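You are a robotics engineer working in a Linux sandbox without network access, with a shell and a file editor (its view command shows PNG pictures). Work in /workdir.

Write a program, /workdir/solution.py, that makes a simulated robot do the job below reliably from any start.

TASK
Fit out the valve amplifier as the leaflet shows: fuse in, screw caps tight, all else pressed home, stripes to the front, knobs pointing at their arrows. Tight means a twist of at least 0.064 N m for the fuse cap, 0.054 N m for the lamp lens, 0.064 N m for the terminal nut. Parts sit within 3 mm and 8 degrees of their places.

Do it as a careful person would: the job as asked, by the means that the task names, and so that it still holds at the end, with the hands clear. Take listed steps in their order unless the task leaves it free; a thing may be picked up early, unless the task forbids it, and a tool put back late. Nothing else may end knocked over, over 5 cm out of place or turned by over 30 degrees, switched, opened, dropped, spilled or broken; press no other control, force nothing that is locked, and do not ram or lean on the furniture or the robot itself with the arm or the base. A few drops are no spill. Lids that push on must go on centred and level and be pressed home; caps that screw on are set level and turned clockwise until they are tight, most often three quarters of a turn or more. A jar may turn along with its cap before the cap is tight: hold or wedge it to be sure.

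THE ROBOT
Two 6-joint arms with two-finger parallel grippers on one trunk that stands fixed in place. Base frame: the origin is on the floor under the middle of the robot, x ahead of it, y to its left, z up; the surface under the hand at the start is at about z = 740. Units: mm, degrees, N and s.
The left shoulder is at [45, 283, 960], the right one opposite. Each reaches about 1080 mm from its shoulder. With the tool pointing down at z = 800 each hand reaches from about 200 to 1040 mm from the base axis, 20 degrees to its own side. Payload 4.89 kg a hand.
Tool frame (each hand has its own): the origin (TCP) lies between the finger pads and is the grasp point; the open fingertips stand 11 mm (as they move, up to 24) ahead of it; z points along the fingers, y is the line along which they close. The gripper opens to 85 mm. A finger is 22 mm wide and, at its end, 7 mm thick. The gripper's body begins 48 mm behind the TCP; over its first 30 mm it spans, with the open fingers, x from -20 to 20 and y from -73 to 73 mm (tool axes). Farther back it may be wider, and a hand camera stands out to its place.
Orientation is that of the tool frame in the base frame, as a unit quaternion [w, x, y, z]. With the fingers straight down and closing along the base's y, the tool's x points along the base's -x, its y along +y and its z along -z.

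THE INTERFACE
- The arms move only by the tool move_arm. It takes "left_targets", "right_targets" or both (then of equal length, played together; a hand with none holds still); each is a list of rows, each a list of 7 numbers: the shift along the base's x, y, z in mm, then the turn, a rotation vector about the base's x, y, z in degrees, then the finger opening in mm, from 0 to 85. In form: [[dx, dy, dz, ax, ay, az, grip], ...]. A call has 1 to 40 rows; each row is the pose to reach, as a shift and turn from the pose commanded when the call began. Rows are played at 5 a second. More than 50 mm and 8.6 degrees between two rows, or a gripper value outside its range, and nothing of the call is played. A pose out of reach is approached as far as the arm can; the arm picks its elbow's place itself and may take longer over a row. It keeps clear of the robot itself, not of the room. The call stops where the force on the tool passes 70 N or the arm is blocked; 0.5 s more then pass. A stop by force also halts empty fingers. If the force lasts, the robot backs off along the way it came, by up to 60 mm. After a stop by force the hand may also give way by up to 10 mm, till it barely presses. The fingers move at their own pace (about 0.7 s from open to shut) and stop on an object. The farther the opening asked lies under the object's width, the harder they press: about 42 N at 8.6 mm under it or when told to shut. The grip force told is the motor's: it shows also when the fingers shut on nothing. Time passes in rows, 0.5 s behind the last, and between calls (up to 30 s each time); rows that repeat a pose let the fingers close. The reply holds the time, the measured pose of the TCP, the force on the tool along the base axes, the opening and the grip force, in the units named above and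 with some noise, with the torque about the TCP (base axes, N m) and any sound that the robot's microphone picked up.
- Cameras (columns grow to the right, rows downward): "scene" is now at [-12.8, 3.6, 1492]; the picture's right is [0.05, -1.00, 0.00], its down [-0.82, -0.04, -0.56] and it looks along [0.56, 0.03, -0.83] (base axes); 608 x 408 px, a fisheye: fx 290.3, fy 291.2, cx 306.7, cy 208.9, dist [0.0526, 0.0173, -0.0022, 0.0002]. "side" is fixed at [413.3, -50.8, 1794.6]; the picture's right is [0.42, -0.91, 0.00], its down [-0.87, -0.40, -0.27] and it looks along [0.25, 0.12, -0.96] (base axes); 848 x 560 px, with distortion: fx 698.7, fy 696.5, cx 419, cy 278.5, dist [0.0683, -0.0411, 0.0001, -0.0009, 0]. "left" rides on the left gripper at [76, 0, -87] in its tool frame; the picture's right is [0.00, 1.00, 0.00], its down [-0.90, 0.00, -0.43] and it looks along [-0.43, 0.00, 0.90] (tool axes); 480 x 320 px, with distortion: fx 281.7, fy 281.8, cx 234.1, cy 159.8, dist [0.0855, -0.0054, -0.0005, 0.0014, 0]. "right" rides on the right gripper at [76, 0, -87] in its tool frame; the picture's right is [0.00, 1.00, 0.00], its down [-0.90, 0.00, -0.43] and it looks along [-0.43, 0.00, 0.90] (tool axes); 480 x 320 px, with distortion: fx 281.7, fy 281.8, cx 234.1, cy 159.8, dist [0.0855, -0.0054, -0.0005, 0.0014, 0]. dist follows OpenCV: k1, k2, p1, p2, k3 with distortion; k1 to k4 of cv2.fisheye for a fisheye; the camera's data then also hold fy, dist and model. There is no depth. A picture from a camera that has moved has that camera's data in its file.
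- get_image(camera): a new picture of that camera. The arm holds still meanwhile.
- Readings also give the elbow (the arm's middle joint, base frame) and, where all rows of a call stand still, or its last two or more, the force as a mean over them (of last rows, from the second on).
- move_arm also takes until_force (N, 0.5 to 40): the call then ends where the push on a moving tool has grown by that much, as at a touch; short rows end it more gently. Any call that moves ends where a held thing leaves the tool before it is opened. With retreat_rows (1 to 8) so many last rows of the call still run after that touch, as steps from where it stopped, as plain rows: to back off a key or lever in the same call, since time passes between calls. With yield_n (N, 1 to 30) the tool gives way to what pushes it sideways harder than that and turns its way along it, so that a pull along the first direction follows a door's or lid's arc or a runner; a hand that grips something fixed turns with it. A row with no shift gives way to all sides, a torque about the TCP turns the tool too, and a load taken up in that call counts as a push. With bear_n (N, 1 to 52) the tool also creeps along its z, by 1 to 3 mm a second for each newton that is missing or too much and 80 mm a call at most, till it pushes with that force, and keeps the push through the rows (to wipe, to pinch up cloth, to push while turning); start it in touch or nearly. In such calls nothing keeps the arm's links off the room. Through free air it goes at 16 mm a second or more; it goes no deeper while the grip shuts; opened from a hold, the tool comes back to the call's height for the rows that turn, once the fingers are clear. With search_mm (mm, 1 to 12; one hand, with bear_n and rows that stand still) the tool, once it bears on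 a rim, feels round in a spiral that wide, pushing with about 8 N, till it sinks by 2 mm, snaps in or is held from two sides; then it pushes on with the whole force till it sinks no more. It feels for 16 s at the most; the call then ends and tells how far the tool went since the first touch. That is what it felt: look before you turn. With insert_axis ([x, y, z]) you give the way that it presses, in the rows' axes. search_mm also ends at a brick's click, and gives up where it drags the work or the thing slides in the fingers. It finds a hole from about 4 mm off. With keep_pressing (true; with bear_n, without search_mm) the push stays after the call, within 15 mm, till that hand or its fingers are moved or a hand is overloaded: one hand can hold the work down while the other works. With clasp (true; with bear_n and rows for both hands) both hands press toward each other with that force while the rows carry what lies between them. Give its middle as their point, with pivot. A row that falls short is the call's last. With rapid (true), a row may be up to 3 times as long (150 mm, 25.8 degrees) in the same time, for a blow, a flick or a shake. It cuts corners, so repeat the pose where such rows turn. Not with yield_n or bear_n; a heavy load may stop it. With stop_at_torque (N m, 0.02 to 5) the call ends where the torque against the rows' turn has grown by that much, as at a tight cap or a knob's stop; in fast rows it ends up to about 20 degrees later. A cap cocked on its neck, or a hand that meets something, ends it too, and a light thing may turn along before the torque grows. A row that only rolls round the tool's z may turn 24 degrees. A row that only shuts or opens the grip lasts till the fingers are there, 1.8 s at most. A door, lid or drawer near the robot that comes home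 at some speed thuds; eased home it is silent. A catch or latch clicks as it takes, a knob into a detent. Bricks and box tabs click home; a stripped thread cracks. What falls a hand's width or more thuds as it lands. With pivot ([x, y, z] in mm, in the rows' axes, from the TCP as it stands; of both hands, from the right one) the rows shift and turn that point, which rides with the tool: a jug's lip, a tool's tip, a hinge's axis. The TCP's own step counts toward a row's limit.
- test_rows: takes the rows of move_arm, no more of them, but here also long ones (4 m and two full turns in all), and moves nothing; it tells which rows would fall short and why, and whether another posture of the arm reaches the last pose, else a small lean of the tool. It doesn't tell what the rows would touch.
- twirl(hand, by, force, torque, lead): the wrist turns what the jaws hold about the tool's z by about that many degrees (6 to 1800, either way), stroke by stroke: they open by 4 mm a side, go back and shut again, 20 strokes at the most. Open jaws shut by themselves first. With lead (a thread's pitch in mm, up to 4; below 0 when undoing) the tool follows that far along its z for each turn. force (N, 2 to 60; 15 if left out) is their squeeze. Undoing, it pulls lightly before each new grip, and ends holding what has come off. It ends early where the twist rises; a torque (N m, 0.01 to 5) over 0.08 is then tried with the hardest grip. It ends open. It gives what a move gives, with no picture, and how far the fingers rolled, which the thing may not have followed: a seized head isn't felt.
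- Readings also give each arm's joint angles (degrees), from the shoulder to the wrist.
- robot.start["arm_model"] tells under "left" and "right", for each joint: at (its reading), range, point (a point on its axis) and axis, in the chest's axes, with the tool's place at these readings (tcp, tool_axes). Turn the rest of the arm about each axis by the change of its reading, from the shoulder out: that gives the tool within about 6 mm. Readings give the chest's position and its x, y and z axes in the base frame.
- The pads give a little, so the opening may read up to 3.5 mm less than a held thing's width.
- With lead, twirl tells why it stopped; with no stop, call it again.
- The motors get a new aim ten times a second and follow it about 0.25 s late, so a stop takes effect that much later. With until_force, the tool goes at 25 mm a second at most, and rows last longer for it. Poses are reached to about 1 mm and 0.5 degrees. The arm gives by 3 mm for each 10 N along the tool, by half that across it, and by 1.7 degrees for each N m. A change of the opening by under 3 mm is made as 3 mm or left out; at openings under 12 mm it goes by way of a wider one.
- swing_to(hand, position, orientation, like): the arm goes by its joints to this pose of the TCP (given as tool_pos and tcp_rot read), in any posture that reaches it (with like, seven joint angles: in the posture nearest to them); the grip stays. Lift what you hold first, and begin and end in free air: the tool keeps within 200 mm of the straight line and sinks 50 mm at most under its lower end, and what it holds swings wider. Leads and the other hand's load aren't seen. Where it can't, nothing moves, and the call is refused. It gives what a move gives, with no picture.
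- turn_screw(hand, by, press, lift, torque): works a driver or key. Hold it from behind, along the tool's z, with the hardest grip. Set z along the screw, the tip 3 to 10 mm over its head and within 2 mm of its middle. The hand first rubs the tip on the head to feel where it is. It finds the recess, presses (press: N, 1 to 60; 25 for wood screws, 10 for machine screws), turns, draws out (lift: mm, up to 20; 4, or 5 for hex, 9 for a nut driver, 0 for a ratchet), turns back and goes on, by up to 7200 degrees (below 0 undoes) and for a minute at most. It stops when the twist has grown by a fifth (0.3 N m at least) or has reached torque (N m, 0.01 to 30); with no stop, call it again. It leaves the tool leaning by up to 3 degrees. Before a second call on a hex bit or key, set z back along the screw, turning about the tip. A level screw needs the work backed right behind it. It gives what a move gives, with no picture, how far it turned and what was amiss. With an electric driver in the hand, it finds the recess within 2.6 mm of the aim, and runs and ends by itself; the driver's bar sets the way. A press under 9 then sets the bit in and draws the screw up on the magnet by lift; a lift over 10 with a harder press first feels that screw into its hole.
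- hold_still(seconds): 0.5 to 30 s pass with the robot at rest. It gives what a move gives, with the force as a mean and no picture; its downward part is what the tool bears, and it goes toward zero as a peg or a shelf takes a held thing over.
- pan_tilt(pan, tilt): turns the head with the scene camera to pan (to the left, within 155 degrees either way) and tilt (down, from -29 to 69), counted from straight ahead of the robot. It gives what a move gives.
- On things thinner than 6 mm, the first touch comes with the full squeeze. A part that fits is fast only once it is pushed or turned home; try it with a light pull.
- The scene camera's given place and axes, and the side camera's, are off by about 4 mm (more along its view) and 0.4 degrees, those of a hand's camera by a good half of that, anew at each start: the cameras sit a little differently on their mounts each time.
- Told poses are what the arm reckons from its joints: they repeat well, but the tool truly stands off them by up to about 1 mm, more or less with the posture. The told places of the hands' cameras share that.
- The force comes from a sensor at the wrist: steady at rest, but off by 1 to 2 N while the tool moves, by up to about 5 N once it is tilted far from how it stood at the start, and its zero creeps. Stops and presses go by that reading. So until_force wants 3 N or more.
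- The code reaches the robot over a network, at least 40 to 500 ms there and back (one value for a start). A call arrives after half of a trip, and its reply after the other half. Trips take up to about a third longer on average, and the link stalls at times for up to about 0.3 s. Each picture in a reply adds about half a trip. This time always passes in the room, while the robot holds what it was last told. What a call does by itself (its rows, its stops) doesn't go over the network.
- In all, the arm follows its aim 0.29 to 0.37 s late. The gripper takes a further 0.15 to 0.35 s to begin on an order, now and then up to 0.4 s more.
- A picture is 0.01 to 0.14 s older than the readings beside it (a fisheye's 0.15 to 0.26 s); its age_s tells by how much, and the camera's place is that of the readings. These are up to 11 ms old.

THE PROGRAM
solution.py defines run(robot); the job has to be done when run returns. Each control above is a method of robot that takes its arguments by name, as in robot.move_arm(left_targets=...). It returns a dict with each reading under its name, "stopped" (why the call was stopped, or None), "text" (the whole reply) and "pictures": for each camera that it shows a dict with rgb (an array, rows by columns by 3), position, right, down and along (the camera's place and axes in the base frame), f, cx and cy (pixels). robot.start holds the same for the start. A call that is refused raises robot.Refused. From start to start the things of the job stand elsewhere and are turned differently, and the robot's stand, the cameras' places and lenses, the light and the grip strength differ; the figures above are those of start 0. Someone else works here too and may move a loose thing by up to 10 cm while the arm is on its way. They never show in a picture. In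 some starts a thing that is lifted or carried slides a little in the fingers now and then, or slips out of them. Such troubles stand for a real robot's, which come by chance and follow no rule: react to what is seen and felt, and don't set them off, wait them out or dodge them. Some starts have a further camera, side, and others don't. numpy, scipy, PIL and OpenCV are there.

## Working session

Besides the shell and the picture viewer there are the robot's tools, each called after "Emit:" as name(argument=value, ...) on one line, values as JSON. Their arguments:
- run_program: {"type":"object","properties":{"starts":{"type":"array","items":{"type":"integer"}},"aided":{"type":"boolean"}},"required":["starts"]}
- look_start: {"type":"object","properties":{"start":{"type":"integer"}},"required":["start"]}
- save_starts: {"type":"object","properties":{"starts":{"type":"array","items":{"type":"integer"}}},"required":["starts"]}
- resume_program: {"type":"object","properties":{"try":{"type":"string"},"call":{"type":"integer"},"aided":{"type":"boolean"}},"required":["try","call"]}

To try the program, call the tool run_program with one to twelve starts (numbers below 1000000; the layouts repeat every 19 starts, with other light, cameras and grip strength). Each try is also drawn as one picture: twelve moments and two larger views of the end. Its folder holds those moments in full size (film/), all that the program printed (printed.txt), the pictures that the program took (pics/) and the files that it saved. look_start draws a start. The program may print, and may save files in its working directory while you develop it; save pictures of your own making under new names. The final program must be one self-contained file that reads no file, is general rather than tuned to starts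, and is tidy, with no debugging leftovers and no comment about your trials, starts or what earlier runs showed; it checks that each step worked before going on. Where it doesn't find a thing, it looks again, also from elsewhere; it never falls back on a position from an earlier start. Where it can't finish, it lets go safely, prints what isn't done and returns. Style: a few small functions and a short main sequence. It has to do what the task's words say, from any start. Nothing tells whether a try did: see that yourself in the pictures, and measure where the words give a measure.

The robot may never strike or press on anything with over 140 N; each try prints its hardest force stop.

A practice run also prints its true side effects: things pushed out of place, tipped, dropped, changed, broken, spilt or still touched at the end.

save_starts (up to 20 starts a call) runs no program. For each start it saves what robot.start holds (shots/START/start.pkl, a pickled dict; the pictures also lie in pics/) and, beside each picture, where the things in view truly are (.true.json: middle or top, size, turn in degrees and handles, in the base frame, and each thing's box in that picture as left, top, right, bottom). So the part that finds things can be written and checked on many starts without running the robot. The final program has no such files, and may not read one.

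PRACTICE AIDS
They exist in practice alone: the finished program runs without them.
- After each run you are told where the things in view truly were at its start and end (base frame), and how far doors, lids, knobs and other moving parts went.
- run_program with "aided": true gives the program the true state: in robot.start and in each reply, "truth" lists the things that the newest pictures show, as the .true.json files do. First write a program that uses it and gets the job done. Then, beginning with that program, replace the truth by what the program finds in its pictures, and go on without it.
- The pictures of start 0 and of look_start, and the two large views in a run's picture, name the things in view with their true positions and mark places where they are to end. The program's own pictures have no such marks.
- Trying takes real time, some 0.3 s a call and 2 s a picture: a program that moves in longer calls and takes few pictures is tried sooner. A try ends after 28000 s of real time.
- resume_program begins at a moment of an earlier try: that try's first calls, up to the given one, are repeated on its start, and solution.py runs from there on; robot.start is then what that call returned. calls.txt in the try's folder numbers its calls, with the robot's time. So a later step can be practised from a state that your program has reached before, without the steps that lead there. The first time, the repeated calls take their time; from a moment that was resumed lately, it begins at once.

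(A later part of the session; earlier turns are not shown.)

```bash
cd /workdir; cat mk.sh; ls dev runs; wc -l dev/[a-h]_*.py; cat dev/a_core.py dev/b_solid.py
```

```text
#!/bin/bash
cd /workdir/dev; cat $(for p in "$@"; do echo $p.py; done) > ../solution.py; python -c "compile(open('/workdir/solution.py').read(),'s','exec')"
dev:
a_core.py
b_solid.py
ba0.py
c_things.py
cal.pkl
cal2.pkl
cloud19.npy
cloud21.npy
cloud25.npy
cloud35.npy
d_arm.py
dv.py
e_parts.py
exp_survey.py
f_bench.py
g0.py
g_plan.py
lib0.py
mont.py
old_b.py
old_c.py
pk2png.py
t1.py
t10.py
t11.py
t12.py
t13.py
t14.py
t15.py
t16.py
t17.py
t18.py
t19.py
t2.py
t20.py
t21.py
t22.py
t3.py
t4.py
t5.py
t6.py
t7.py
t8.py
t9.py
x_a.py
x_b.py
x_c.py
x_d.py
x_e.py
x_f.py
x_g.py
x_h.py
x_i.py
x_lib.py

runs:
002_start1
003_start1
004_start1
005_start1
006_start1
006_start20
007_start1
007_start20
008_start0
008_start1
008_start10
008_start14
008_start15
008_start16
008_start17
008_start18
008_start2
008_start3
008_start6
008_start8
009_start0
010_start0
011_start0
012_start0
013_start0
014_start0
015_start0
016_start19
016_start21
016_start22
016_start23
016_start24
016_start25
016_start26
016_start27
016_start28
016_start29
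017_start32
017_start33
017_start34
017_start35
017_start37
018_start19
018_start21
018_start25
018_start35
   94 dev/a_core.py
  329 dev/b_solid.py
   52 dev/c_things.py
  123 dev/d_arm.py
  177 dev/e_parts.py
  199 dev/f_bench.py
  132 dev/g_plan.py
 1106 total
"""Fit out the valve amplifier, part by part, in the order of its leaflet.

Lengths are in mm, angles in degrees. A pose is a 4 x 4 matrix in the base frame.
A stance is [x, y, z, heading, lean] of a tool: the heading is the way its camera
faces, and the lean swings the fingers from straight down toward the heading.
"""
from collections import Counter
from dataclasses import dataclass
from functools import cache
from itertools import product

import cv2
import numpy as np
from scipy.ndimage import distance_transform_edt, gaussian_filter, maximum_filter
from scipy.optimize import least_squares
from scipy.signal import fftconvolve
from scipy.spatial import Delaunay, cKDTree
from scipy.spatial.transform import Rotation

TABLE = 740.0
UP = np.array([0.0, 0.0, 1.0])


class Trouble(Exception):
    """A step went amiss and has to be looked at anew."""


# ---------------------------------------------------------------- geometry

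def unit(v):
    return v / (np.linalg.norm(v, axis=-1, keepdims=True) + 1e-12)


def wrap(angle, period=360.0):
    return (angle + period / 2) % period - period / 2


def bearing(v):
    return np.degrees(np.arctan2(v[..., 1], v[..., 0]))


def spoke(angle):
    a = np.radians(angle)
    return np.stack([np.cos(a), np.sin(a), 0 * a], -1)


def pose(place=(0, 0, 0), turn=(0, 0, 0)):
    """The pose with this origin and this rotation vector."""
    m = np.eye(4)
    m[:3, :3] = Rotation.from_rotvec(np.array(turn, float), degrees=True).as_matrix()
    m[:3, 3] = place
    return m


def upright(place, yaw=0.0):
    return pose(place, (0, 0, yaw))


def inverse(m):
    return np.linalg.inv(m)


def carry(m, points):
    return np.asarray(points, float) @ np.swapaxes(m[..., :3, :3], -1, -2) + (
        m[..., None, :3, 3] if m.ndim > 2 else m[:3, 3])


def turn_between(a, b):
    """The rotation vector that takes the axes of pose a to those of pose b."""
    return Rotation.from_matrix(b[..., :3, :3] @ a[:3, :3].T).as_rotvec(degrees=True)


def tool_pose(stance):
    stance = np.asarray(stance, float)
    ahead, lean = spoke(stance[..., 3]), np.radians(stance[..., 4:])
    m = np.zeros(stance.shape[:-1] + (4, 4))
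    m[..., :3, 0] = -ahead * np.cos(lean) - UP * np.sin(lean)
    m[..., :3, 1] = spoke(stance[..., 3] + 90)
    m[..., :3, 2] = ahead * np.sin(lean) - UP * np.cos(lean)
    m[..., :3, 3] = stance[..., :3]
    m[..., 3, 3] = 1
    return m


def stance_of(tool):
    lean = np.degrees(np.arctan2(-tool[2, 0], -tool[2, 2]))
    return np.array([*tool[:3, 3], wrap(bearing(tool[:3, 1]) - 90), lean])


def between(start, end, step, turn):
    """Evenly spaced stances that follow start and finish with end."""
    way = np.asarray(end, float) - start
    count = max(1, int(np.ceil(max(np.linalg.norm(way[:3]) / step, np.linalg.norm(way[3:]) / turn))))
    return start + np.arange(1, count + 1)[:, None] / count * way


# ---------------------------------------------------------------- solids and outlines

@dataclass
class Solid:
    """A box, or a cylinder round its z, given by its middle's pose and half its sizes."""
    at: np.ndarray
    half: np.ndarray
    round: bool = False

    def moved(self, by):
        return Solid(by @ self.at, self.half, self.round)

    def distance(self, points):
        q = np.abs((points - self.at[:3, 3]) @ self.at[:3, :3])
        if self.round:
            q = np.stack([np.hypot(q[..., 0], q[..., 1]), q[..., 2]], -1) - self.half[1:]
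        else:
            q = q - self.half
        return np.linalg.norm(np.maximum(q, 0), axis=-1) + np.minimum(q.max(-1), 0)

    def corners(self, margin=0.0):
        if self.round:
            local = np.vstack([spoke(np.arange(0, 360, 20)) + UP * z for z in (-1, 1)])
        else:
            local = np.array(list(product((-1, 0, 1), repeat=3)))
        return carry(self.at, local * (self.half + margin))

    def balls(self):
        """Spheres that about fill the solid, as rows of centre and radius."""
        radius = min(self.half.min(), 14)
        inner = np.array(list(product(*(np.linspace(radius - h, h - radius, int(np.ceil((h - radius) / (0.8 * radius))) + 1)
                                        for h in self.half))))
        if self.round:
            inner[:, :2] *= np.minimum(1, (self.half[0] - radius) / np.hypot(inner[:, :1] + 1e-9, inner[:, 1:2]))
        return np.c_[carry(self.at, inner), np.full(len(inner), radius)]


def box(low, high):
    return Solid(pose(np.add(low, high) / 2), np.abs(np.subtract(high, low)) / 2)


def drum(radius, bottom, top, x=0.0, y=0.0):
    return Solid(pose((x, y, (bottom + top) / 2)), np.array([radius, radius, (top - bottom) / 2]), True)


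def clearance(solids, points, radii=0.0, enough=40.0):
    """How far each sphere stays from the nearest solid, counted up to enough."""
    room = np.full(points.shape[:-1], float(enough))
    flat = points.reshape(-1, 3)
    bounds = box(flat.min(0), flat.max(0))
    for solid in solids:
        if bounds.distance(solid.at[:3, 3]) < np.linalg.norm(solid.half) + np.max(radii) + enough:
            room = np.minimum(room, solid.distance(points) - radii)
    return room


def arc(centre, radius, angles, shade=0):
    """Outline rows: point, direction, and whether the right side is brighter (1) or darker (-1)."""
    angles = np.asarray(angles, float)
    return np.c_[centre + radius * spoke(angles), spoke(angles + 90), np.full(len(angles), shade)]


def line(start, end, count, shade=0):
    way = np.subtract(end, start)
    share = (np.arange(count)[:, None] + 0.5) / count
    return np.c_[start + share * way, np.tile([*unit(way), shade], (count, 1))]


def polygon(corners, spacing, shade=0):
    ends = zip(corners, np.roll(corners, -1, 0))
    return np.vstack([line(a, b, int(np.linalg.norm(b - a) / spacing) + 1, shade) for a, b in ends])


def rectangle(x, y, z):
    return np.array([(x, -y, z), (x, y, z), (-x, y, z), (-x, -y, z)], float)


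def lathe_outline(profile, eye):
    """The rims and flanks that show from eye of a round thing, given as (radius, height) from below."""
    corners = np.array([(0, profile[0][1]), *profile, (0, profile[-1][1])], float)
    normals = unit(np.diff(corners, axis=0)[:, ::-1] * [1, -1])
    angles, toward, away = np.arange(5.0, 360, 10), bearing(eye), max(np.hypot(*eye[:2]), 1e-6)
    offsets = normals[:, 1] * eye[2] - (normals * corners[:-1]).sum(1)
    faces = normals[:, :1] * away * np.cos(np.radians(angles - toward)) + offsets[:, None] > 0
    rows = []
    for i, (radius, height) in enumerate(profile):
        sharp = normals[i] @ normals[i + 1] < 0.6
        rows.append(arc(UP * height, radius, angles[faces[i] | faces[i + 1] if sharp else faces[i] ^ faces[i + 1]]))
    for low, high, normal, offset in zip(corners[1:], corners[2:], normals[1:], offsets[1:]):
        count = int(min((high[1] - low[1]) * np.hypot(*unit(eye)[:2]) / 1.6, 18))
        if count and abs(offset) < normal[0] * away:
            for side in np.array([-1, 1]) * np.degrees(np.arccos(-offset / normal[0] / away)):
                rows.append(line(*(r * spoke(toward + side) + UP * z for r, z in (low, high)), count))
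    return np.vstack(rows)


# ---------------------------------------------------------------- seeing

MOUNT = pose((75.6, 0, -86.8), (0, -25.43, 0)) @ pose(turn=(0, 0, 90))
SHIFTS, TURNS = np.eye(6)[:3], np.eye(6)[3:]
SLIDING = np.array([SHIFTS[0], SHIFTS[1], TURNS[2]])


def fingertip(gap):
    """How far the fingertips stand ahead of the TCP."""
    return np.sqrt(57.5 ** 2 - (gap / 2 - 5.7) ** 2) - 33.3


def finger_solids(gap):
    tip = fingertip(gap)
    pieces = [(11, 0, 7.5, 0, 15), (11, 0, 14, 6, 42), (14, 0, 33, 40, 60), (19, -gap / 2, 66 - 0.4 * gap, 58, 85)]
    return [box((-x, side * (gap / 2 + inner), tip - back), (x, side * (gap / 2 + outer), tip - front))
            for side in (-1, 1) for x, inner, outer, front, back in pieces]


class View:
    """A hand camera's picture, freed of lens distortion, and where it was taken from."""

    def __init__(self, picture, arm):
        self.arm, self.gap = arm, arm.gap
        axes = np.array([picture["right"], picture["down"], picture["along"]]).T
        self.tool = pose(arm.tool[:3, 3], Rotation.from_matrix(axes @ MOUNT[:3, :3].T).as_rotvec(degrees=True))
        self.lens = np.array([[picture["f"], 0, picture["cx"]], [0, picture["fy"], picture["cy"]], [0, 0, 1]])
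        height, width = picture["rgb"].shape[:2]
        u, v = cv2.initUndistortRectifyMap(self.lens, np.array(picture["dist"], float), None, self.lens,
                                           (width, height), cv2.CV_32FC1)
        rgb = picture["rgb"].astype(np.float32)
        self.rgb = cv2.GaussianBlur(cv2.remap(rgb, u, v, cv2.INTER_CUBIC, borderMode=cv2.BORDER_REPLICATE), (0, 0), 0.5)
        self.grain = 1.0 + 2 * np.median(np.linalg.norm(np.diff(self.rgb, axis=1), axis=-1))
        self.frame = (u > 2) & (u < width - 3) & (v > 2) & (v < height - 3)
        self.frame &= ~self.cover([s.moved(self.tool) for s in finger_solids(self.gap)], 1.5)

    @property
    def camera(self):
        return self.tool @ self.arm.mount

    @property
    def eye(self):
        return self.camera[:3, 3]

    def project(self, points, mount=None):
        camera = self.camera if mount is None else self.tool @ mount
        local = (points - camera[:3, 3]) @ camera[:3, :3]
        return local[..., :2] / np.maximum(local[..., 2:], 3) * self.lens.diagonal()[:2] + self.lens[:2, 2]

    def sample(self, uv):
        """Colours at pixel places, which come as rows by columns by 2."""
        return cv2.remap(self.rgb, uv.astype(np.float32), None, cv2.INTER_CUBIC, borderMode=cv2.BORDER_REPLICATE)

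    def cover(self, solids, margin=0.0):
        """The pixels that these solids fill."""
        mask = np.zeros(self.rgb.shape[:2], np.uint8)
        for solid in solids:
            hull = cv2.convexHull(self.project(solid.corners(margin)).round().astype(np.int32))
            cv2.fillConvexPoly(mask, hull, 1)
        return mask > 0

    def shows(self, points, hidden=None):
        u, v = np.moveaxis(self.project(points).round().astype(int), -1, 0)
        height, width = self.frame.shape
        clear = self.frame if hidden is None else self.frame & ~hidden
        return (u >= 0) & (u < width) & (v >= 0) & (v < height) & clear[v % height, u % width]

    def in_front(self, solids, point):
        """The pixels filled by those solids that may hide something at point."""
        ray = point + np.linspace(0, 1, 40)[:, None] ** 2 * (self.eye - point)
        return self.cover([s for s in solids if np.argmin(s.distance(ray)) > 0], 1.5)


class Trace:
    """How much of an edge a view shows beside each point of an outline."""
    STEP = 0.5

    def __init__(self, view, rows, place, reach, hidden):
        points = carry(place, rows[:, :3])
        shown = view.shows(points, hidden)
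        self.view, self.local, self.points = view, rows[shown, :3], points[shown]
        if not len(self.points):
            return
        self.uv = view.project(self.points)
        along = unit(view.project(self.points + 0.1 * rows[shown, 3:6] @ place[:3, :3].T) - self.uv)
        self.normal = along[:, ::-1] * [-1, 1]
        count = int(reach * view.lens[0, 0] / np.linalg.norm(view.eye - self.points.mean(0)) / self.STEP) + 4
        self.offsets = np.arange(-count, count + 1) * self.STEP
        across = np.arange(-count - 1, count + 2)[None, :, None] * self.STEP * self.normal[:, None]
        colour = sum(view.sample((self.uv + side * along)[:, None] + across) for side in (-1, 0, 1)) / 3
        change = colour[:, 2:] - colour[:, :-2]
        shade = rows[shown, 6:]
        self.change = np.linalg.norm(change, axis=-1) * (shade * change.sum(-1) >= 0)
        self.strength = self.change / (self.change + 2 * view.grain)

    def nearest(self, within):
        """Offset and strength of the best edge within so many pixels of each point."""
        left, mid, right = self.change[:, :-2], self.change[:, 1:-1], self.change[:, 2:]
        offset = self.offsets[1:-1] + self.STEP * (left - right) / np.minimum(2 * (left - 2 * mid + right), -1e-6)
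        strength = self.strength[:, 1:-1] * (mid >= left) * (mid > right)
        merit = strength * np.exp(-0.5 * (offset / within) ** 2)
        best = np.arange(len(mid)), merit.argmax(1)
        return np.where(merit[best] > 0.02, offset[best], 0), np.where(merit[best] > 0.02, strength[best], 0)

    def rates(self, place, moves):
        """Pixels by which each point crosses its edge for one unit of each move of the thing."""
        moved = [carry(nudged(place, 0.1 * move), self.local) for move in moves]
        return np.stack([((self.view.project(m) - self.uv) * self.normal).sum(1) * 10 for m in moved], 1)


def nudged(place, twist):
    """The pose after a shift and a turn about its own origin, both in base axes."""
    m = pose(turn=twist[3:]) @ place
    m[:3, 3] = place[:3, 3] + twist[:3]
    return m


def trace(views, outline, place, reach, hidden):
    traces = [Trace(v, outline(carry(inverse(place), v.eye)), place, reach, h) for v, h in zip(views, hidden)]
    return [t for t in traces if len(t.points) >= 6]


def fit(views, outline, place, moves, reach, solids=(), covers=()):
    """Slide an outline onto the edges in the views, by up to reach units of each move.

    Solids may hide it and covers do. Returns the pose, the mean edge strength along the
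    outline (0 to 1) and the number of points seen.
    """
    hidden = [v.in_front(solids, place[:3, 3]) | v.cover(covers, 1) for v in views]
    lever = np.linalg.norm(outline(np.array([0, 100.0, 200]))[:, :3], axis=1).max()
    unit_size = np.linalg.norm(moves[:, :3], axis=1) + np.radians(np.linalg.norm(moves[:, 3:], axis=1)) * lever
    tries = np.random.default_rng(0).uniform(-1, 1, (60 * 3 ** min(len(moves), 4), len(moves)))
    for span in [s for s in (reach, reach / 3) if s > 1] + [0, 0, 0]:
        traces = trace(views, outline, place, 1.3 * span * np.linalg.norm(unit_size), hidden)
        if not traces:
            return place, 0.0, 0
        step = search_step(traces, place, moves, tries * span) if span else polish_step(traces, place, moves)
        place = nudged(place, step @ moves)
    found = [t.nearest(1.0) for t in trace(views, outline, place, 0, hidden)] or [([], [])]
    offset, strength = np.concatenate(found, 1)
    return place, np.sum(strength * np.exp(-(offset / 0.9) ** 2)) / max(len(offset), 1), len(offset)


def search_step(traces, place, moves, steps):
    total = np.zeros(len(steps))
    for t in traces:
        index = (t.rates(place, moves) @ steps.T - t.offsets[0]) / t.STEP + 0.5
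        ridge = t.strength - 0.7 * cv2.blur(t.strength, (13, 1))
        total += np.take_along_axis(ridge, index.astype(int).clip(0, len(t.offsets) - 1), 1).sum(0)
    return steps[total.argmax()]


def polish_step(traces, place, moves):
    rates = np.vstack([t.rates(place, moves) for t in traces])
    offset, strength = np.concatenate([t.nearest(1.2) for t in traces], 1)
    step = np.zeros(len(moves))
    for _ in range(4):
        weighted = rates.T * strength ** 2 / (1 + ((offset - rates @ step) / 0.5) ** 2)
        step = np.linalg.solve(weighted @ rates + 0.03 * np.eye(len(moves)), weighted @ offset)
    return step


def level_grid(low, high, z, pitch):
    x, y = np.meshgrid(np.arange(low[0], high[0], pitch), np.arange(low[1], high[1], pitch), indexing="ij")
    return np.stack([x, y, np.full_like(x, z)], -1)


def edge_field(views, grid, solids=()):
    """The edges that the views show in a level grid, as complex numbers: their strength, and twice their angle."""
    total, weights = np.zeros(grid.shape[:2], np.complex64), np.full(grid.shape[:2], 0.02, np.float32)
    for view in views:
        shown = np.argwhere(view.shows(grid[::10, ::10])) * 10
        if not len(shown):
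            continue
        window = tuple(slice(max(a - 10, 0), b + 10) for a, b in zip(shown.min(0), shown.max(0)))
        uv = view.project(grid[window]).astype(np.float32)
        colour = cv2.GaussianBlur(view.sample(uv), (0, 0), 0.7)
        x, y = cv2.Sobel(colour, -1, 0, 1) / 4, cv2.Sobel(colour, -1, 1, 0) / 4
        xx, xy, yy = (cv2.transform(a * b, np.ones((1, 3))) for a, b in ((x, x), (x, y), (y, y)))
        clear = cv2.erode((view.frame & ~view.cover(solids, 2)).astype(np.float32), np.ones((5, 5)))
        weight = cv2.remap(clear, uv, None, cv2.INTER_LINEAR) * unit(view.eye - grid[window])[..., 2] ** 4
        total[window] += weight * (xx - yy + 2j * xy) / (xx + yy + (1.5 * view.grain) ** 2)
        weights[window] += weight
    return gaussian_filter(total / weights, 0.6)


def sightings(edges, grid, rows, yaws, count, allowed=True):
    """The poses in the grid at which a flat outline best matches an edge field, with their scores."""
    pitch = grid[1, 0, 0] - grid[0, 0, 0]
    size = int(np.linalg.norm(rows[:, :2], axis=1).max() / pitch) + 1
    scores = []
    for yaw in yaws:
        cells = size - np.round(carry(upright(0, yaw), rows[:, :3])[:, :2] / pitch).astype(int)
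        kernel = np.zeros((2 * size + 1,) * 2, np.complex64)
        np.add.at(kernel, tuple(cells.T), -np.exp(-2j * np.radians(bearing(rows[:, 3:5]) + yaw)) / len(rows))
        scores.append(fftconvolve(edges, kernel, "same").real * allowed)
    best, which = np.max(scores, 0), np.argmax(scores, 0)
    peaks = np.argwhere((best == maximum_filter(best, size)) & (best > 0.05))
    peaks = sorted(map(tuple, peaks), key=lambda cell: -best[cell])[:count]
    return [(upright(grid[cell], yaws[which[cell]]), best[cell]) for cell in peaks]


def stereo_points(view, neighbours):
    """The points of textured surfaces on which two views from either side agree with this one."""
    def texture(v):
        colour = cv2.pyrDown(np.log(v.rgb.clip(0) + 30))
        return (colour - cv2.blur(colour, (5, 1))) * cv2.erode(v.frame.astype(np.uint8), np.ones((3, 11)))[::2, ::2, None]

    def mean(image):
        return cv2.blur(cv2.transform(image, np.ones((1, 3))), (5, 5))

    half = np.diag([0.5, 0.5, 1.0])
    own, rays, depths = texture(view), inverse(half @ view.lens), 1 / np.linspace(1 / 800, 1 / 160, 130)
    energy, match = mean(own ** 2), np.ones((len(depths), *own.shape[:2]), np.float32)
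    for other in neighbours:
        theirs, step = texture(other), inverse(other.camera) @ view.camera
        for layer, depth in zip(match, depths):
            plane = half @ other.lens @ (step[:3, :3] + np.outer(step[:3, 3], UP) / depth) @ rays
            seen = cv2.warpPerspective(theirs, plane, own.shape[1::-1], flags=cv2.WARP_INVERSE_MAP | cv2.INTER_LINEAR)
            np.minimum(layer, 2 * mean(own * seen) / (energy + mean(seen ** 2) + 1e-4), out=layer)
    best = match.argmax(0)
    rival = np.where(np.abs(np.arange(len(depths))[:, None, None] - best) > 5, match, -1).max(0)
    v, u = np.nonzero((match.max(0) > np.maximum(0.7, rival + 0.08)) & (np.abs(own).max(-1) > 0.015))
    return carry(view.camera, np.c_[u, v, np.ones(len(u))] @ rays.T * depths[best[v, u], None])


def scan(rows):
    """The points above the table that show in rows of views taken side by side, without strays."""
    points = np.vstack([stereo_points(b, (a, c)) for row in rows for a, b, c in zip(row, row[1:], row[2:])])
    points = points[points[:, 2] > TABLE + 13]
    return points[cKDTree(points).query(points, [30])[0][:, 0] < 18]
```

```bash
cd /workdir; cat dev/c_things.py dev/d_arm.py
```

```text
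# ---------------------------------------------------------------- the chassis and the rack

PLATE_MOVES = SLIDING * [[1], [1], [0.4]]
BENCH = (300, -650), (1100, 650)
DECK = 50.0
SHELF = 20.0
CIRCLE = np.arange(7.5, 360, 15)
RINGS = [(-88, -3, 20), (88, -3, 20), (0, 58, 19), (-48, 58, 15), (48, 58, 15)]
DECK_RINGS = np.vstack([arc((x, y, DECK), r, CIRCLE, shade) for x, y, outer in RINGS
                        for r, shade in ((outer, 1), (11.7, -1))])
DECK_MARKS = np.vstack([DECK_RINGS, polygon(rectangle(149.5, 89.5, DECK), 12, -1)])
CHASSIS = [box((-150, -90, 0), (150, 90, DECK)), drum(9, DECK, 72, -128, -62), drum(9, DECK, 61, -87, -62),
           *(drum(4, DECK, 65, x, -62) for x in (-42, 0, 42)), *(drum(5, DECK, 68, x, -62) for x in (87, 128)),
           *(drum(13, DECK, 57, x, -3) for x in (-29, 29)),
           *(box((side * 82, 47, DECK), (side * 146, 74, 106)) for side in (-1, 1)),
           *(box((side * 89, 33, DECK), (side * 139, 88, 100)) for side in (-1, 1))]
RACK = box((-135, -62.5, 0), (135, 62.5, SHELF))
RACK_HOLES = [(-35, 34, SHELF), (35, 34, SHELF)]
RACK_MARKS = np.vstack([polygon(rectangle(135, 62.5, SHELF), 6), *(arc(hole, 8, np.arange(0, 360, 8)) for hole in RACK_HOLES)])


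def find_plate(views, marks, solids=()):
    """The pose of a thing on the table whose level top carries these marks, or None."""
    grid = level_grid(*BENCH, TABLE + marks[0, 2], 2.5)
    for place, score in sightings(edge_field(views, grid, solids), grid, marks, np.arange(0, 360, 2), 1):
        if score > 0.4:
            return fit(views, lambda eye: marks, nudged(place, -marks[0, 2] * SHIFTS[2]), PLATE_MOVES, 6, solids)[0]


def calibrate(views, chassis):
    """Find how the camera sits on its hand from views of the deck from all round; returns the chassis's pose."""
    arm, free = views[0].arm, np.vstack([SLIDING, SHIFTS[2]]) * [[1], [1], [0.3], [1]]
    for reach in (9, 2, 0):
        seen = [fit([view], lambda eye: DECK_MARKS, chassis, free, reach) for view in views]
        traces = [Trace(view, DECK_RINGS, place, 0, None) for view, (place, quality, _) in zip(views, seen) if quality > 0.4]
        edges = [(t, *t.nearest(1.2)) for t in traces if len(t.points) > 20]
        if len(edges) < 4:
            raise Trouble("the deck did not show well enough to set up a camera")

        def guess(x, start=upright([*chassis[:2, 3], TABLE], bearing(chassis[:3, 0]))):
            return MOUNT @ pose(x[:3], x[3:6]), nudged(start, np.r_[x[6:9], 0, 0, x[9]])

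        def misfit(x):
            mount, place = guess(x)
            off = np.concatenate([(((t.view.project(carry(place, t.local), mount) - t.uv) * t.normal).sum(1) - offset)
                                  * strength for t, offset, strength in edges])
            return np.r_[off / np.sqrt(1 + np.abs(off) / 0.3), x[:3] / 5, x[3:6] / 0.6, x[8] / 2]

        arm.mount, chassis = guess(least_squares(misfit, np.zeros(10)).x)
    return chassis


# ---------------------------------------------------------------- the arms

SPAN, ROLL = 812.0, 165.0
PARKED = (280, 640, 1080, 20, 0)
PALM = [box((-20, -40, -85), (20, 40, -48)), drum(38, -113, -85), box((62, -22, -118), (97, 22, -81)),
        box((-55, -17, -129), (-30, 17, -78))]
WRIST_BALLS = [(50, 0, -120, 22), (0, 0, -145, 42), (0, 0, -195, 45), (0, 0, -242, 60)]
TRUNK = [box((-200, -480, 0), (130, 480, 1050)), box((-200, -130, 0), (130, 130, 1600))]


@cache
def hand_balls(gap):
    return np.vstack([solid.balls() for solid in PALM + finger_solids(gap)] + [WRIST_BALLS])


def raised(stance, by):
    return stance + np.multiply.outer(by, [0, 0, 1, 0, 0])


def backed(stance, by):
    """The stance drawn back along its own fingers."""
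    way = tool_pose(stance)[..., :3, 2] * np.asarray(by)[..., None]
    return stance - np.concatenate([way, 0 * way[..., :2]], -1)


class Arm:
    """One arm: its readings, its reach and its plain moves."""

    def __init__(self, robot, side):
        self.robot, self.side = robot, side
        self.sign = 1 if side == "left" else -1
        self.shoulder = np.array(robot.start["chest position"]) + (60, 420 * self.sign, 0)
        self.mount, self.grip, self.snapped = MOUNT, 85.0, False
        self.load = self.hold = None
        self.read(robot.start)

    def read(self, reply):
        w, x, y, z = reply[self.side + "_tcp_rot"]
        self.tool = pose(reply[self.side + "_tool_pos"], Rotation.from_quat([x, y, z, w]).as_rotvec(degrees=True))
        self.gap = reply[self.side + "_finger_gap"]
        self.snapped |= "snap" in str(reply.get("heard"))
        return reply

    def mirrored(self, stance):
        """This arm's match of a stance of the left arm."""
        return np.array(stance, float) * [1, self.sign, 1, self.sign, 1]

    def links(self, tool):
        """Where the wrist's joints lie for tool poses, how far the arm spans and how far the hand rolls."""
        z = tool[..., :3, 2]
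        wrist = tool[..., :3, 3] - 242 * z
        out = wrist - self.shoulder
        aside = np.degrees(np.arcsin(np.minimum(134 / np.hypot(out[..., 0], out[..., 1]), 1)))
        plane = bearing(out) + self.sign * aside
        across = spoke(plane + 90)
        stem = unit(np.cross(z, across))
        joints = np.stack([wrist - 100 * stem + self.sign * share * across for share in (0, 67, 134)], -2)
        roll = np.degrees(np.arctan2((tool[..., :3, 1] * stem).sum(-1), -(tool[..., :3, 0] * stem).sum(-1)))
        return joints, np.linalg.norm(joints[..., -1, :] - self.shoulder, axis=-1), roll, plane

    def reaches(self, stance):
        _, span, roll, _ = self.links(tool_pose(stance))
        return (span < SPAN) & (span > 250) & (np.abs(roll) < ROLL)

    def strain(self, stance):
        """A cost that grows as the arm nears its limits."""
        _, span, roll, _ = self.links(tool_pose(stance))
        return (span - 770).clip(0) / 10 + (np.abs(roll) - 110).clip(0) / 15

    def within_reach(self, stance):
        """The stance, drawn toward the shoulder as far as needed."""
        nearer = stance + np.outer(np.arange(0, 300, 5), [*unit(self.shoulder[:2] - stance[:2]), 0, 0, 0])
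        return nearer[self.reaches(nearer).argmax()]

    def unwound(self, stance):
        """The same stance, with its heading counted the way that the wrist really turns."""
        *_, roll, plane = self.links(tool_pose(stance))
        return np.r_[stance[:3], plane - roll + wrap(stance[3] - plane + roll), stance[4]]

    @property
    def stance(self):
        return self.unwound(stance_of(self.tool))

    def stance_for(self, place):
        """The stance that puts the held part at this pose."""
        return stance_of(place @ inverse(self.hold))

    def play(self, stances, **options):
        """Play stances as the rows of one call; returns why it was stopped, if it was."""
        tools = tool_pose(stances)
        shifts = np.round(tools[:, :3, 3] - self.tool[:3, 3])
        rows = np.c_[shifts, turn_between(self.tool, tools), np.full(len(tools), self.grip)]
        stopped = self.read(self.robot.move_arm(**{self.side + "_targets": rows.tolist()}, **options))["stopped"]
        if self.load:
            self.load.place = self.tool @ self.hold
            if self.gap < self.load.kind.radius:
                name, self.load = self.load.kind.name, None
                raise Trouble(f"the {name} left the fingers")
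        return stopped

    def glide(self, goal, step=35.0):
        """Go straight through free air."""
        path = between(self.stance, self.unwound(goal), step, 8)
        for first in range(0, len(path), 20):
            stopped = self.play(path[first:first + 20])
            if stopped:
                raise Trouble(f"the {self.side} arm was {stopped}")
        if np.linalg.norm(self.tool[:3, 3] - goal[:3]) > 5:
            raise Trouble(f"the {self.side} arm fell short")

    def feel(self, goal, force, step=2.0):
        """Creep straight to the goal; tells whether a touch ended the move before."""
        path = between(self.stance, self.unwound(goal), step, 3)
        return any(self.play(path[first:first + 40], until_force=force) for first in range(0, len(path), 40))

    def set_grip(self, grip):
        self.grip = float(np.clip(grip, 0, 85))
        self.play([self.stance] * 2)

    def look(self):
        return View(self.robot.get_image(camera=self.side)["pictures"][self.side], self)
```

```bash
cd /workdir; cat dev/e_parts.py
```

```text
# ---------------------------------------------------------------- the parts

@dataclass(eq=False)
class Kind:
    """A sort of part. Its own frame stands in the middle of its bottom, with x toward its mark."""
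    name: str
    profile: list       # (radius, height) from below
    tint: tuple         # logarithms of red over green and of blue over green; None for glass
    holds: tuple        # heights at which the fingertips may take it, best first
    pins: float = 0     # how far its pins stand out below
    mark: tuple = ()    # the ends of its stripe or pointer, as (radius, height)
    period: float = 0   # the turn after which it fits its seat again; 0 if any turn will do
    lead: float = 0     # the pitch of its thread
    flats: float = 0    # the angle between its flats, if it has any

    @property
    def radius(self):
        return max(r for r, _ in self.profile)

    @property
    def height(self):
        return self.profile[-1][1]

    def outline(self, eye):
        return lathe_outline(self.profile, eye)


GREY = (0.03, -0.06)
FUSE = Kind("fuse", [(3.1, 0), (3.1, 32)], None, (22,))
FUSE_CAP = Kind("fuse cap", [(9.1, 0), (9.1, 25.5)], GREY, (10,), lead=1.5)
LENS = Kind("lamp lens", [(8.8, 0), (8.8, 10), (7.3, 14.5), (4, 17.5)], (0.49, -1.35), (3,), lead=1.25)
BLACK_NUT = Kind("black nut", [(7.6, 0), (7.6, 16)], GREY, (4,), lead=1.0)
RED_NUT = Kind("red nut", [(7.6, 0), (7.6, 16)], (0.8, -0.07), (4,), lead=1.0)
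KNOB = Kind("knob", [(11.1, 0), (11.1, 17)], GREY, (4,), mark=((4, 17), (10, 17)), period=360, flats=30)
CAPACITOR = Kind("capacitor", [(13.3, 0), (13.3, 54)], (-0.33, 0.38), (25, 36), 11, ((13.5, 4), (13.5, 40)), 360)
CAN = Kind("screening can", [(15, 0), (15, 56), (13.3, 58)], GREY, (30, 40))
DRIVER = Kind("driver valve", [(10.3, 0), (10.3, 10), (9.9, 10), (9.9, 40), (7, 47), (3, 50)], None, (22,), 10, period=90)
RECTIFIER = Kind("rectifier", [(16.7, 0), (16.7, 21), (16, 21), (16, 72), (12, 81), (5, 86)], None, (45, 56), 14,
                 ((17, 3), (17, 17)), 360)
OUTPUT = Kind("output valve", [(16.7, 0), (16.7, 26), (15.5, 26), (21.3, 65), (20, 76), (13, 92), (11, 103), (4, 108)],
              None, (52,), 14, ((17, 3), (17, 21)), 360)
RACK_STOCK = [(FUSE, -105, 34, 4), (DRIVER, -105, -34, SHELF), (DRIVER, -35, -34, SHELF), (RECTIFIER, 35, -34, SHELF),
              (OUTPUT, 105, -34, SHELF), (OUTPUT, 105, 34, SHELF)]


@dataclass(eq=False)
class Seat:
    """Where a part belongs on the chassis, as the leaflet shows it."""
    kind: Kind
    at: tuple           # of the part's bottom, when it is home
    entry: float        # how far above home it first meets the seat
    catch: float        # how far above home the thread or the push fit begins
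    facing: float = -90

    def place(self, chassis):
        return chassis @ upright(self.at, self.facing)


SEATS = [Seat(FUSE, (-128, -62, 52), 20, 0), Seat(FUSE_CAP, (-128, -62, 62), 22, 2.7), Seat(LENS, (-87, -62, 54), 7, 2.5),
         Seat(BLACK_NUT, (128, -62, 54), 14, 6), Seat(RED_NUT, (87, -62, 54), 14, 6),
         *(Seat(KNOB, (x, -62, 52), 12, 1, 90) for x in (-42, 0, 42)),
         *(Seat(CAPACITOR, (x, 58, DECK), 11, 1.3) for x in (-48, 48)),
         *(Seat(DRIVER, (x, -3, DECK), 10, 1.3) for x in (-29, 29)),
         *(Seat(CAN, (x, -3, DECK), 50, 1.3) for x in (-29, 29)),
         Seat(RECTIFIER, (0, 58, DECK), 14, 1.3), *(Seat(OUTPUT, (x, -3, DECK), 14, 1.3) for x in (-88, 88))]


def lying_pose(kind, middle, toward):
    """The pose of a part that lies with its middle there and its top toward that bearing."""
    return upright(middle, toward) @ pose((-kind.height / 2, 0, 0), (0, 90, 0))


@dataclass(eq=False)
class Part:
    kind: Kind
    place: np.ndarray
    quality: float = 0.0    # how well its outline showed
    keyed: bool = False     # whether its turn about its own axis is known

    @property
    def lies(self):
        return abs(self.place[2, 2]) < 0.7

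    @property
    def middle(self):
        return carry(self.place, UP * self.kind.height / 2)

    @property
    def top(self):
        return self.middle[2] + (self.kind.radius if self.lies else self.kind.height / 2)

    @property
    def lift(self):
        """How far it has to be lifted to be clear of what it rests on or in."""
        return 14 + (0 if self.lies else 16 if self.kind is FUSE else self.kind.pins)

    def solids(self):
        kind = self.kind
        drums = [drum(kind.radius, 0, kind.height)] + [drum(0.5 * kind.radius, -kind.pins, 0)] * (kind.pins > 0)
        return [d.moved(self.place) for d in drums]

    def flipped(self):
        return self.place @ pose(UP * self.kind.height, (180, 0, 0))

    def refit(self, views, reach, solids=(), moves=None):
        """Correct the pose by the views; returns the number of outline points that were in sight."""
        if moves is None:
            moves = SLIDING * [[1], [1], [80 / self.kind.height]] if self.lies else SLIDING[:2]
        self.place, self.quality, seen = fit(views, self.kind.outline, self.place, moves, reach, solids)
        return seen

    def has_tint(self, views, solids=()):
        kind = self.kind
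        if kind.tint is None:
            return True
        inside = carry(self.place, [0.3 * kind.radius * spoke(a) + UP * kind.height * z
                                    for a in (0, 120, 240) for z in np.linspace(0.2, 0.8, 5)])
        seen = np.vstack([v.sample(v.project(inside)[None])[0][v.shows(inside, v.in_front(solids, self.middle))] for v in views])
        if not len(seen):
            return False
        red, green, blue = np.log(np.median(seen, 0) + 8)
        return np.hypot(*np.subtract((red - green, blue - green), kind.tint)) < 0.16 + 0.25 * np.hypot(*kind.tint)

    def mark_in(self, view, solids=()):
        """How plainly the view shows the stripe or pointer, and by how much it stands off the part's x."""
        radius, height = np.linspace(*self.kind.mark, 8).T[..., None, None]
        angles = np.arange(-180.0, 180)
        lanes = [carry(self.place, radius * spoke(angles) + side * spoke(angles + 90) + UP * height) for side in (-3, 0, 3)]
        left, mid, right = (np.log(view.sample(view.project(lane)).min(-1).clip(0) + 12) for lane in lanes)
        outward = UP if np.ptp(height) == 0 else spoke(angles)
        facing = (unit(view.eye - lanes[1]) * (outward @ self.place[:3, :3].T)).sum(-1)
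        shown = view.shows(lanes[1], view.in_front(solids, lanes[1].mean((0, 1)))) & (facing > 0.2)
        score = ((mid - np.maximum(left, right)) * shown).sum(0) / np.maximum(shown.sum(0), 4)
        offsets = wrap(angles - angles[score.argmax()])
        weights = (score - 0.4 * score.max()).clip(1e-9) * (np.abs(offsets) < 30)
        return score.max(), angles[score.argmax()] + np.average(offsets, weights=weights)

    def end_shade(self, views, solids=()):
        """How bright the bottom's face looks against its surroundings, as a logarithm; None if unseen."""
        face = carry(self.place, [r * self.kind.radius * spoke(a) for r in (0.2, 0.45) for a in range(0, 360, 45)])
        around = self.middle + 1.2 * self.kind.height * spoke(np.arange(0, 360, 10))
        shades = [np.log(np.median(v.sample(v.project(face)[None])) / np.median(v.sample(v.project(around)[None])) + 0.05)
                  for v in views if unit(v.eye - face[0]) @ self.place[:3, 2] < -0.3
                  and v.shows(face, v.in_front(solids, face[0])).mean() > 0.8]
        return np.mean(shades) if shades else None


def flat_outline(kind, lies):
    """The level above its floor at which a part shows best from above, and its outline there."""
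    if not lies:
        radius, level = max(((r, z) for r, z in kind.profile if r > 0.85 * kind.radius), key=lambda corner: corner[1])
        return level, arc(0, radius, np.arange(0, 360, 7.5))
    half, radius = kind.height / 2, kind.radius
    flanks = [line((-half, y * radius, 0), (half, y * radius, 0), 16) for y in (-1, -1, -0.7, -0.35, 0, 0.35, 0.7, 1, 1)]
    ends = [line((x * half, -radius, 0), (x * half, radius, 0), 9) for x in (-1.3, -1.15, -1, -1, 1, 1, 1.15, 1.3)]
    return radius, np.vstack(flanks + ends)


def spot_parts(views, kinds, floor, spread, allowed, solids):
    """Whatever may be one of these kinds of part, standing or lying at the level floor where allowed."""
    grid, fields, parts = level_grid(*spread, floor, 1.3), {}, []
    allowed = allowed(grid)
    for kind, lies in product(kinds, (False, True)):
        level, rows = flat_outline(kind, lies)
        step = round(level / 4) * 4
        if step not in fields:
            fields[step] = edge_field(views, grid + UP * step, solids)
        yaws = np.arange(0, 180, 300 / kind.height) if lies else [0]
        for place, score in sightings(fields[step], grid, rows, yaws, 16, allowed):
            part = Part(kind, lying_pose(kind, place[:3, 3] + UP * level, bearing(place[:3, 0])) if lies else place)
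            near = sorted((v for v in views if v.shows(part.middle)), key=lambda v: np.linalg.norm(v.eye - part.middle))[:6]
            if score > 0.25 and len(near) > 1 and part.has_tint(near, solids) and part.refit(near, 4, solids) > 20:
                part.score = score
                parts.append(part)
    return parts
```

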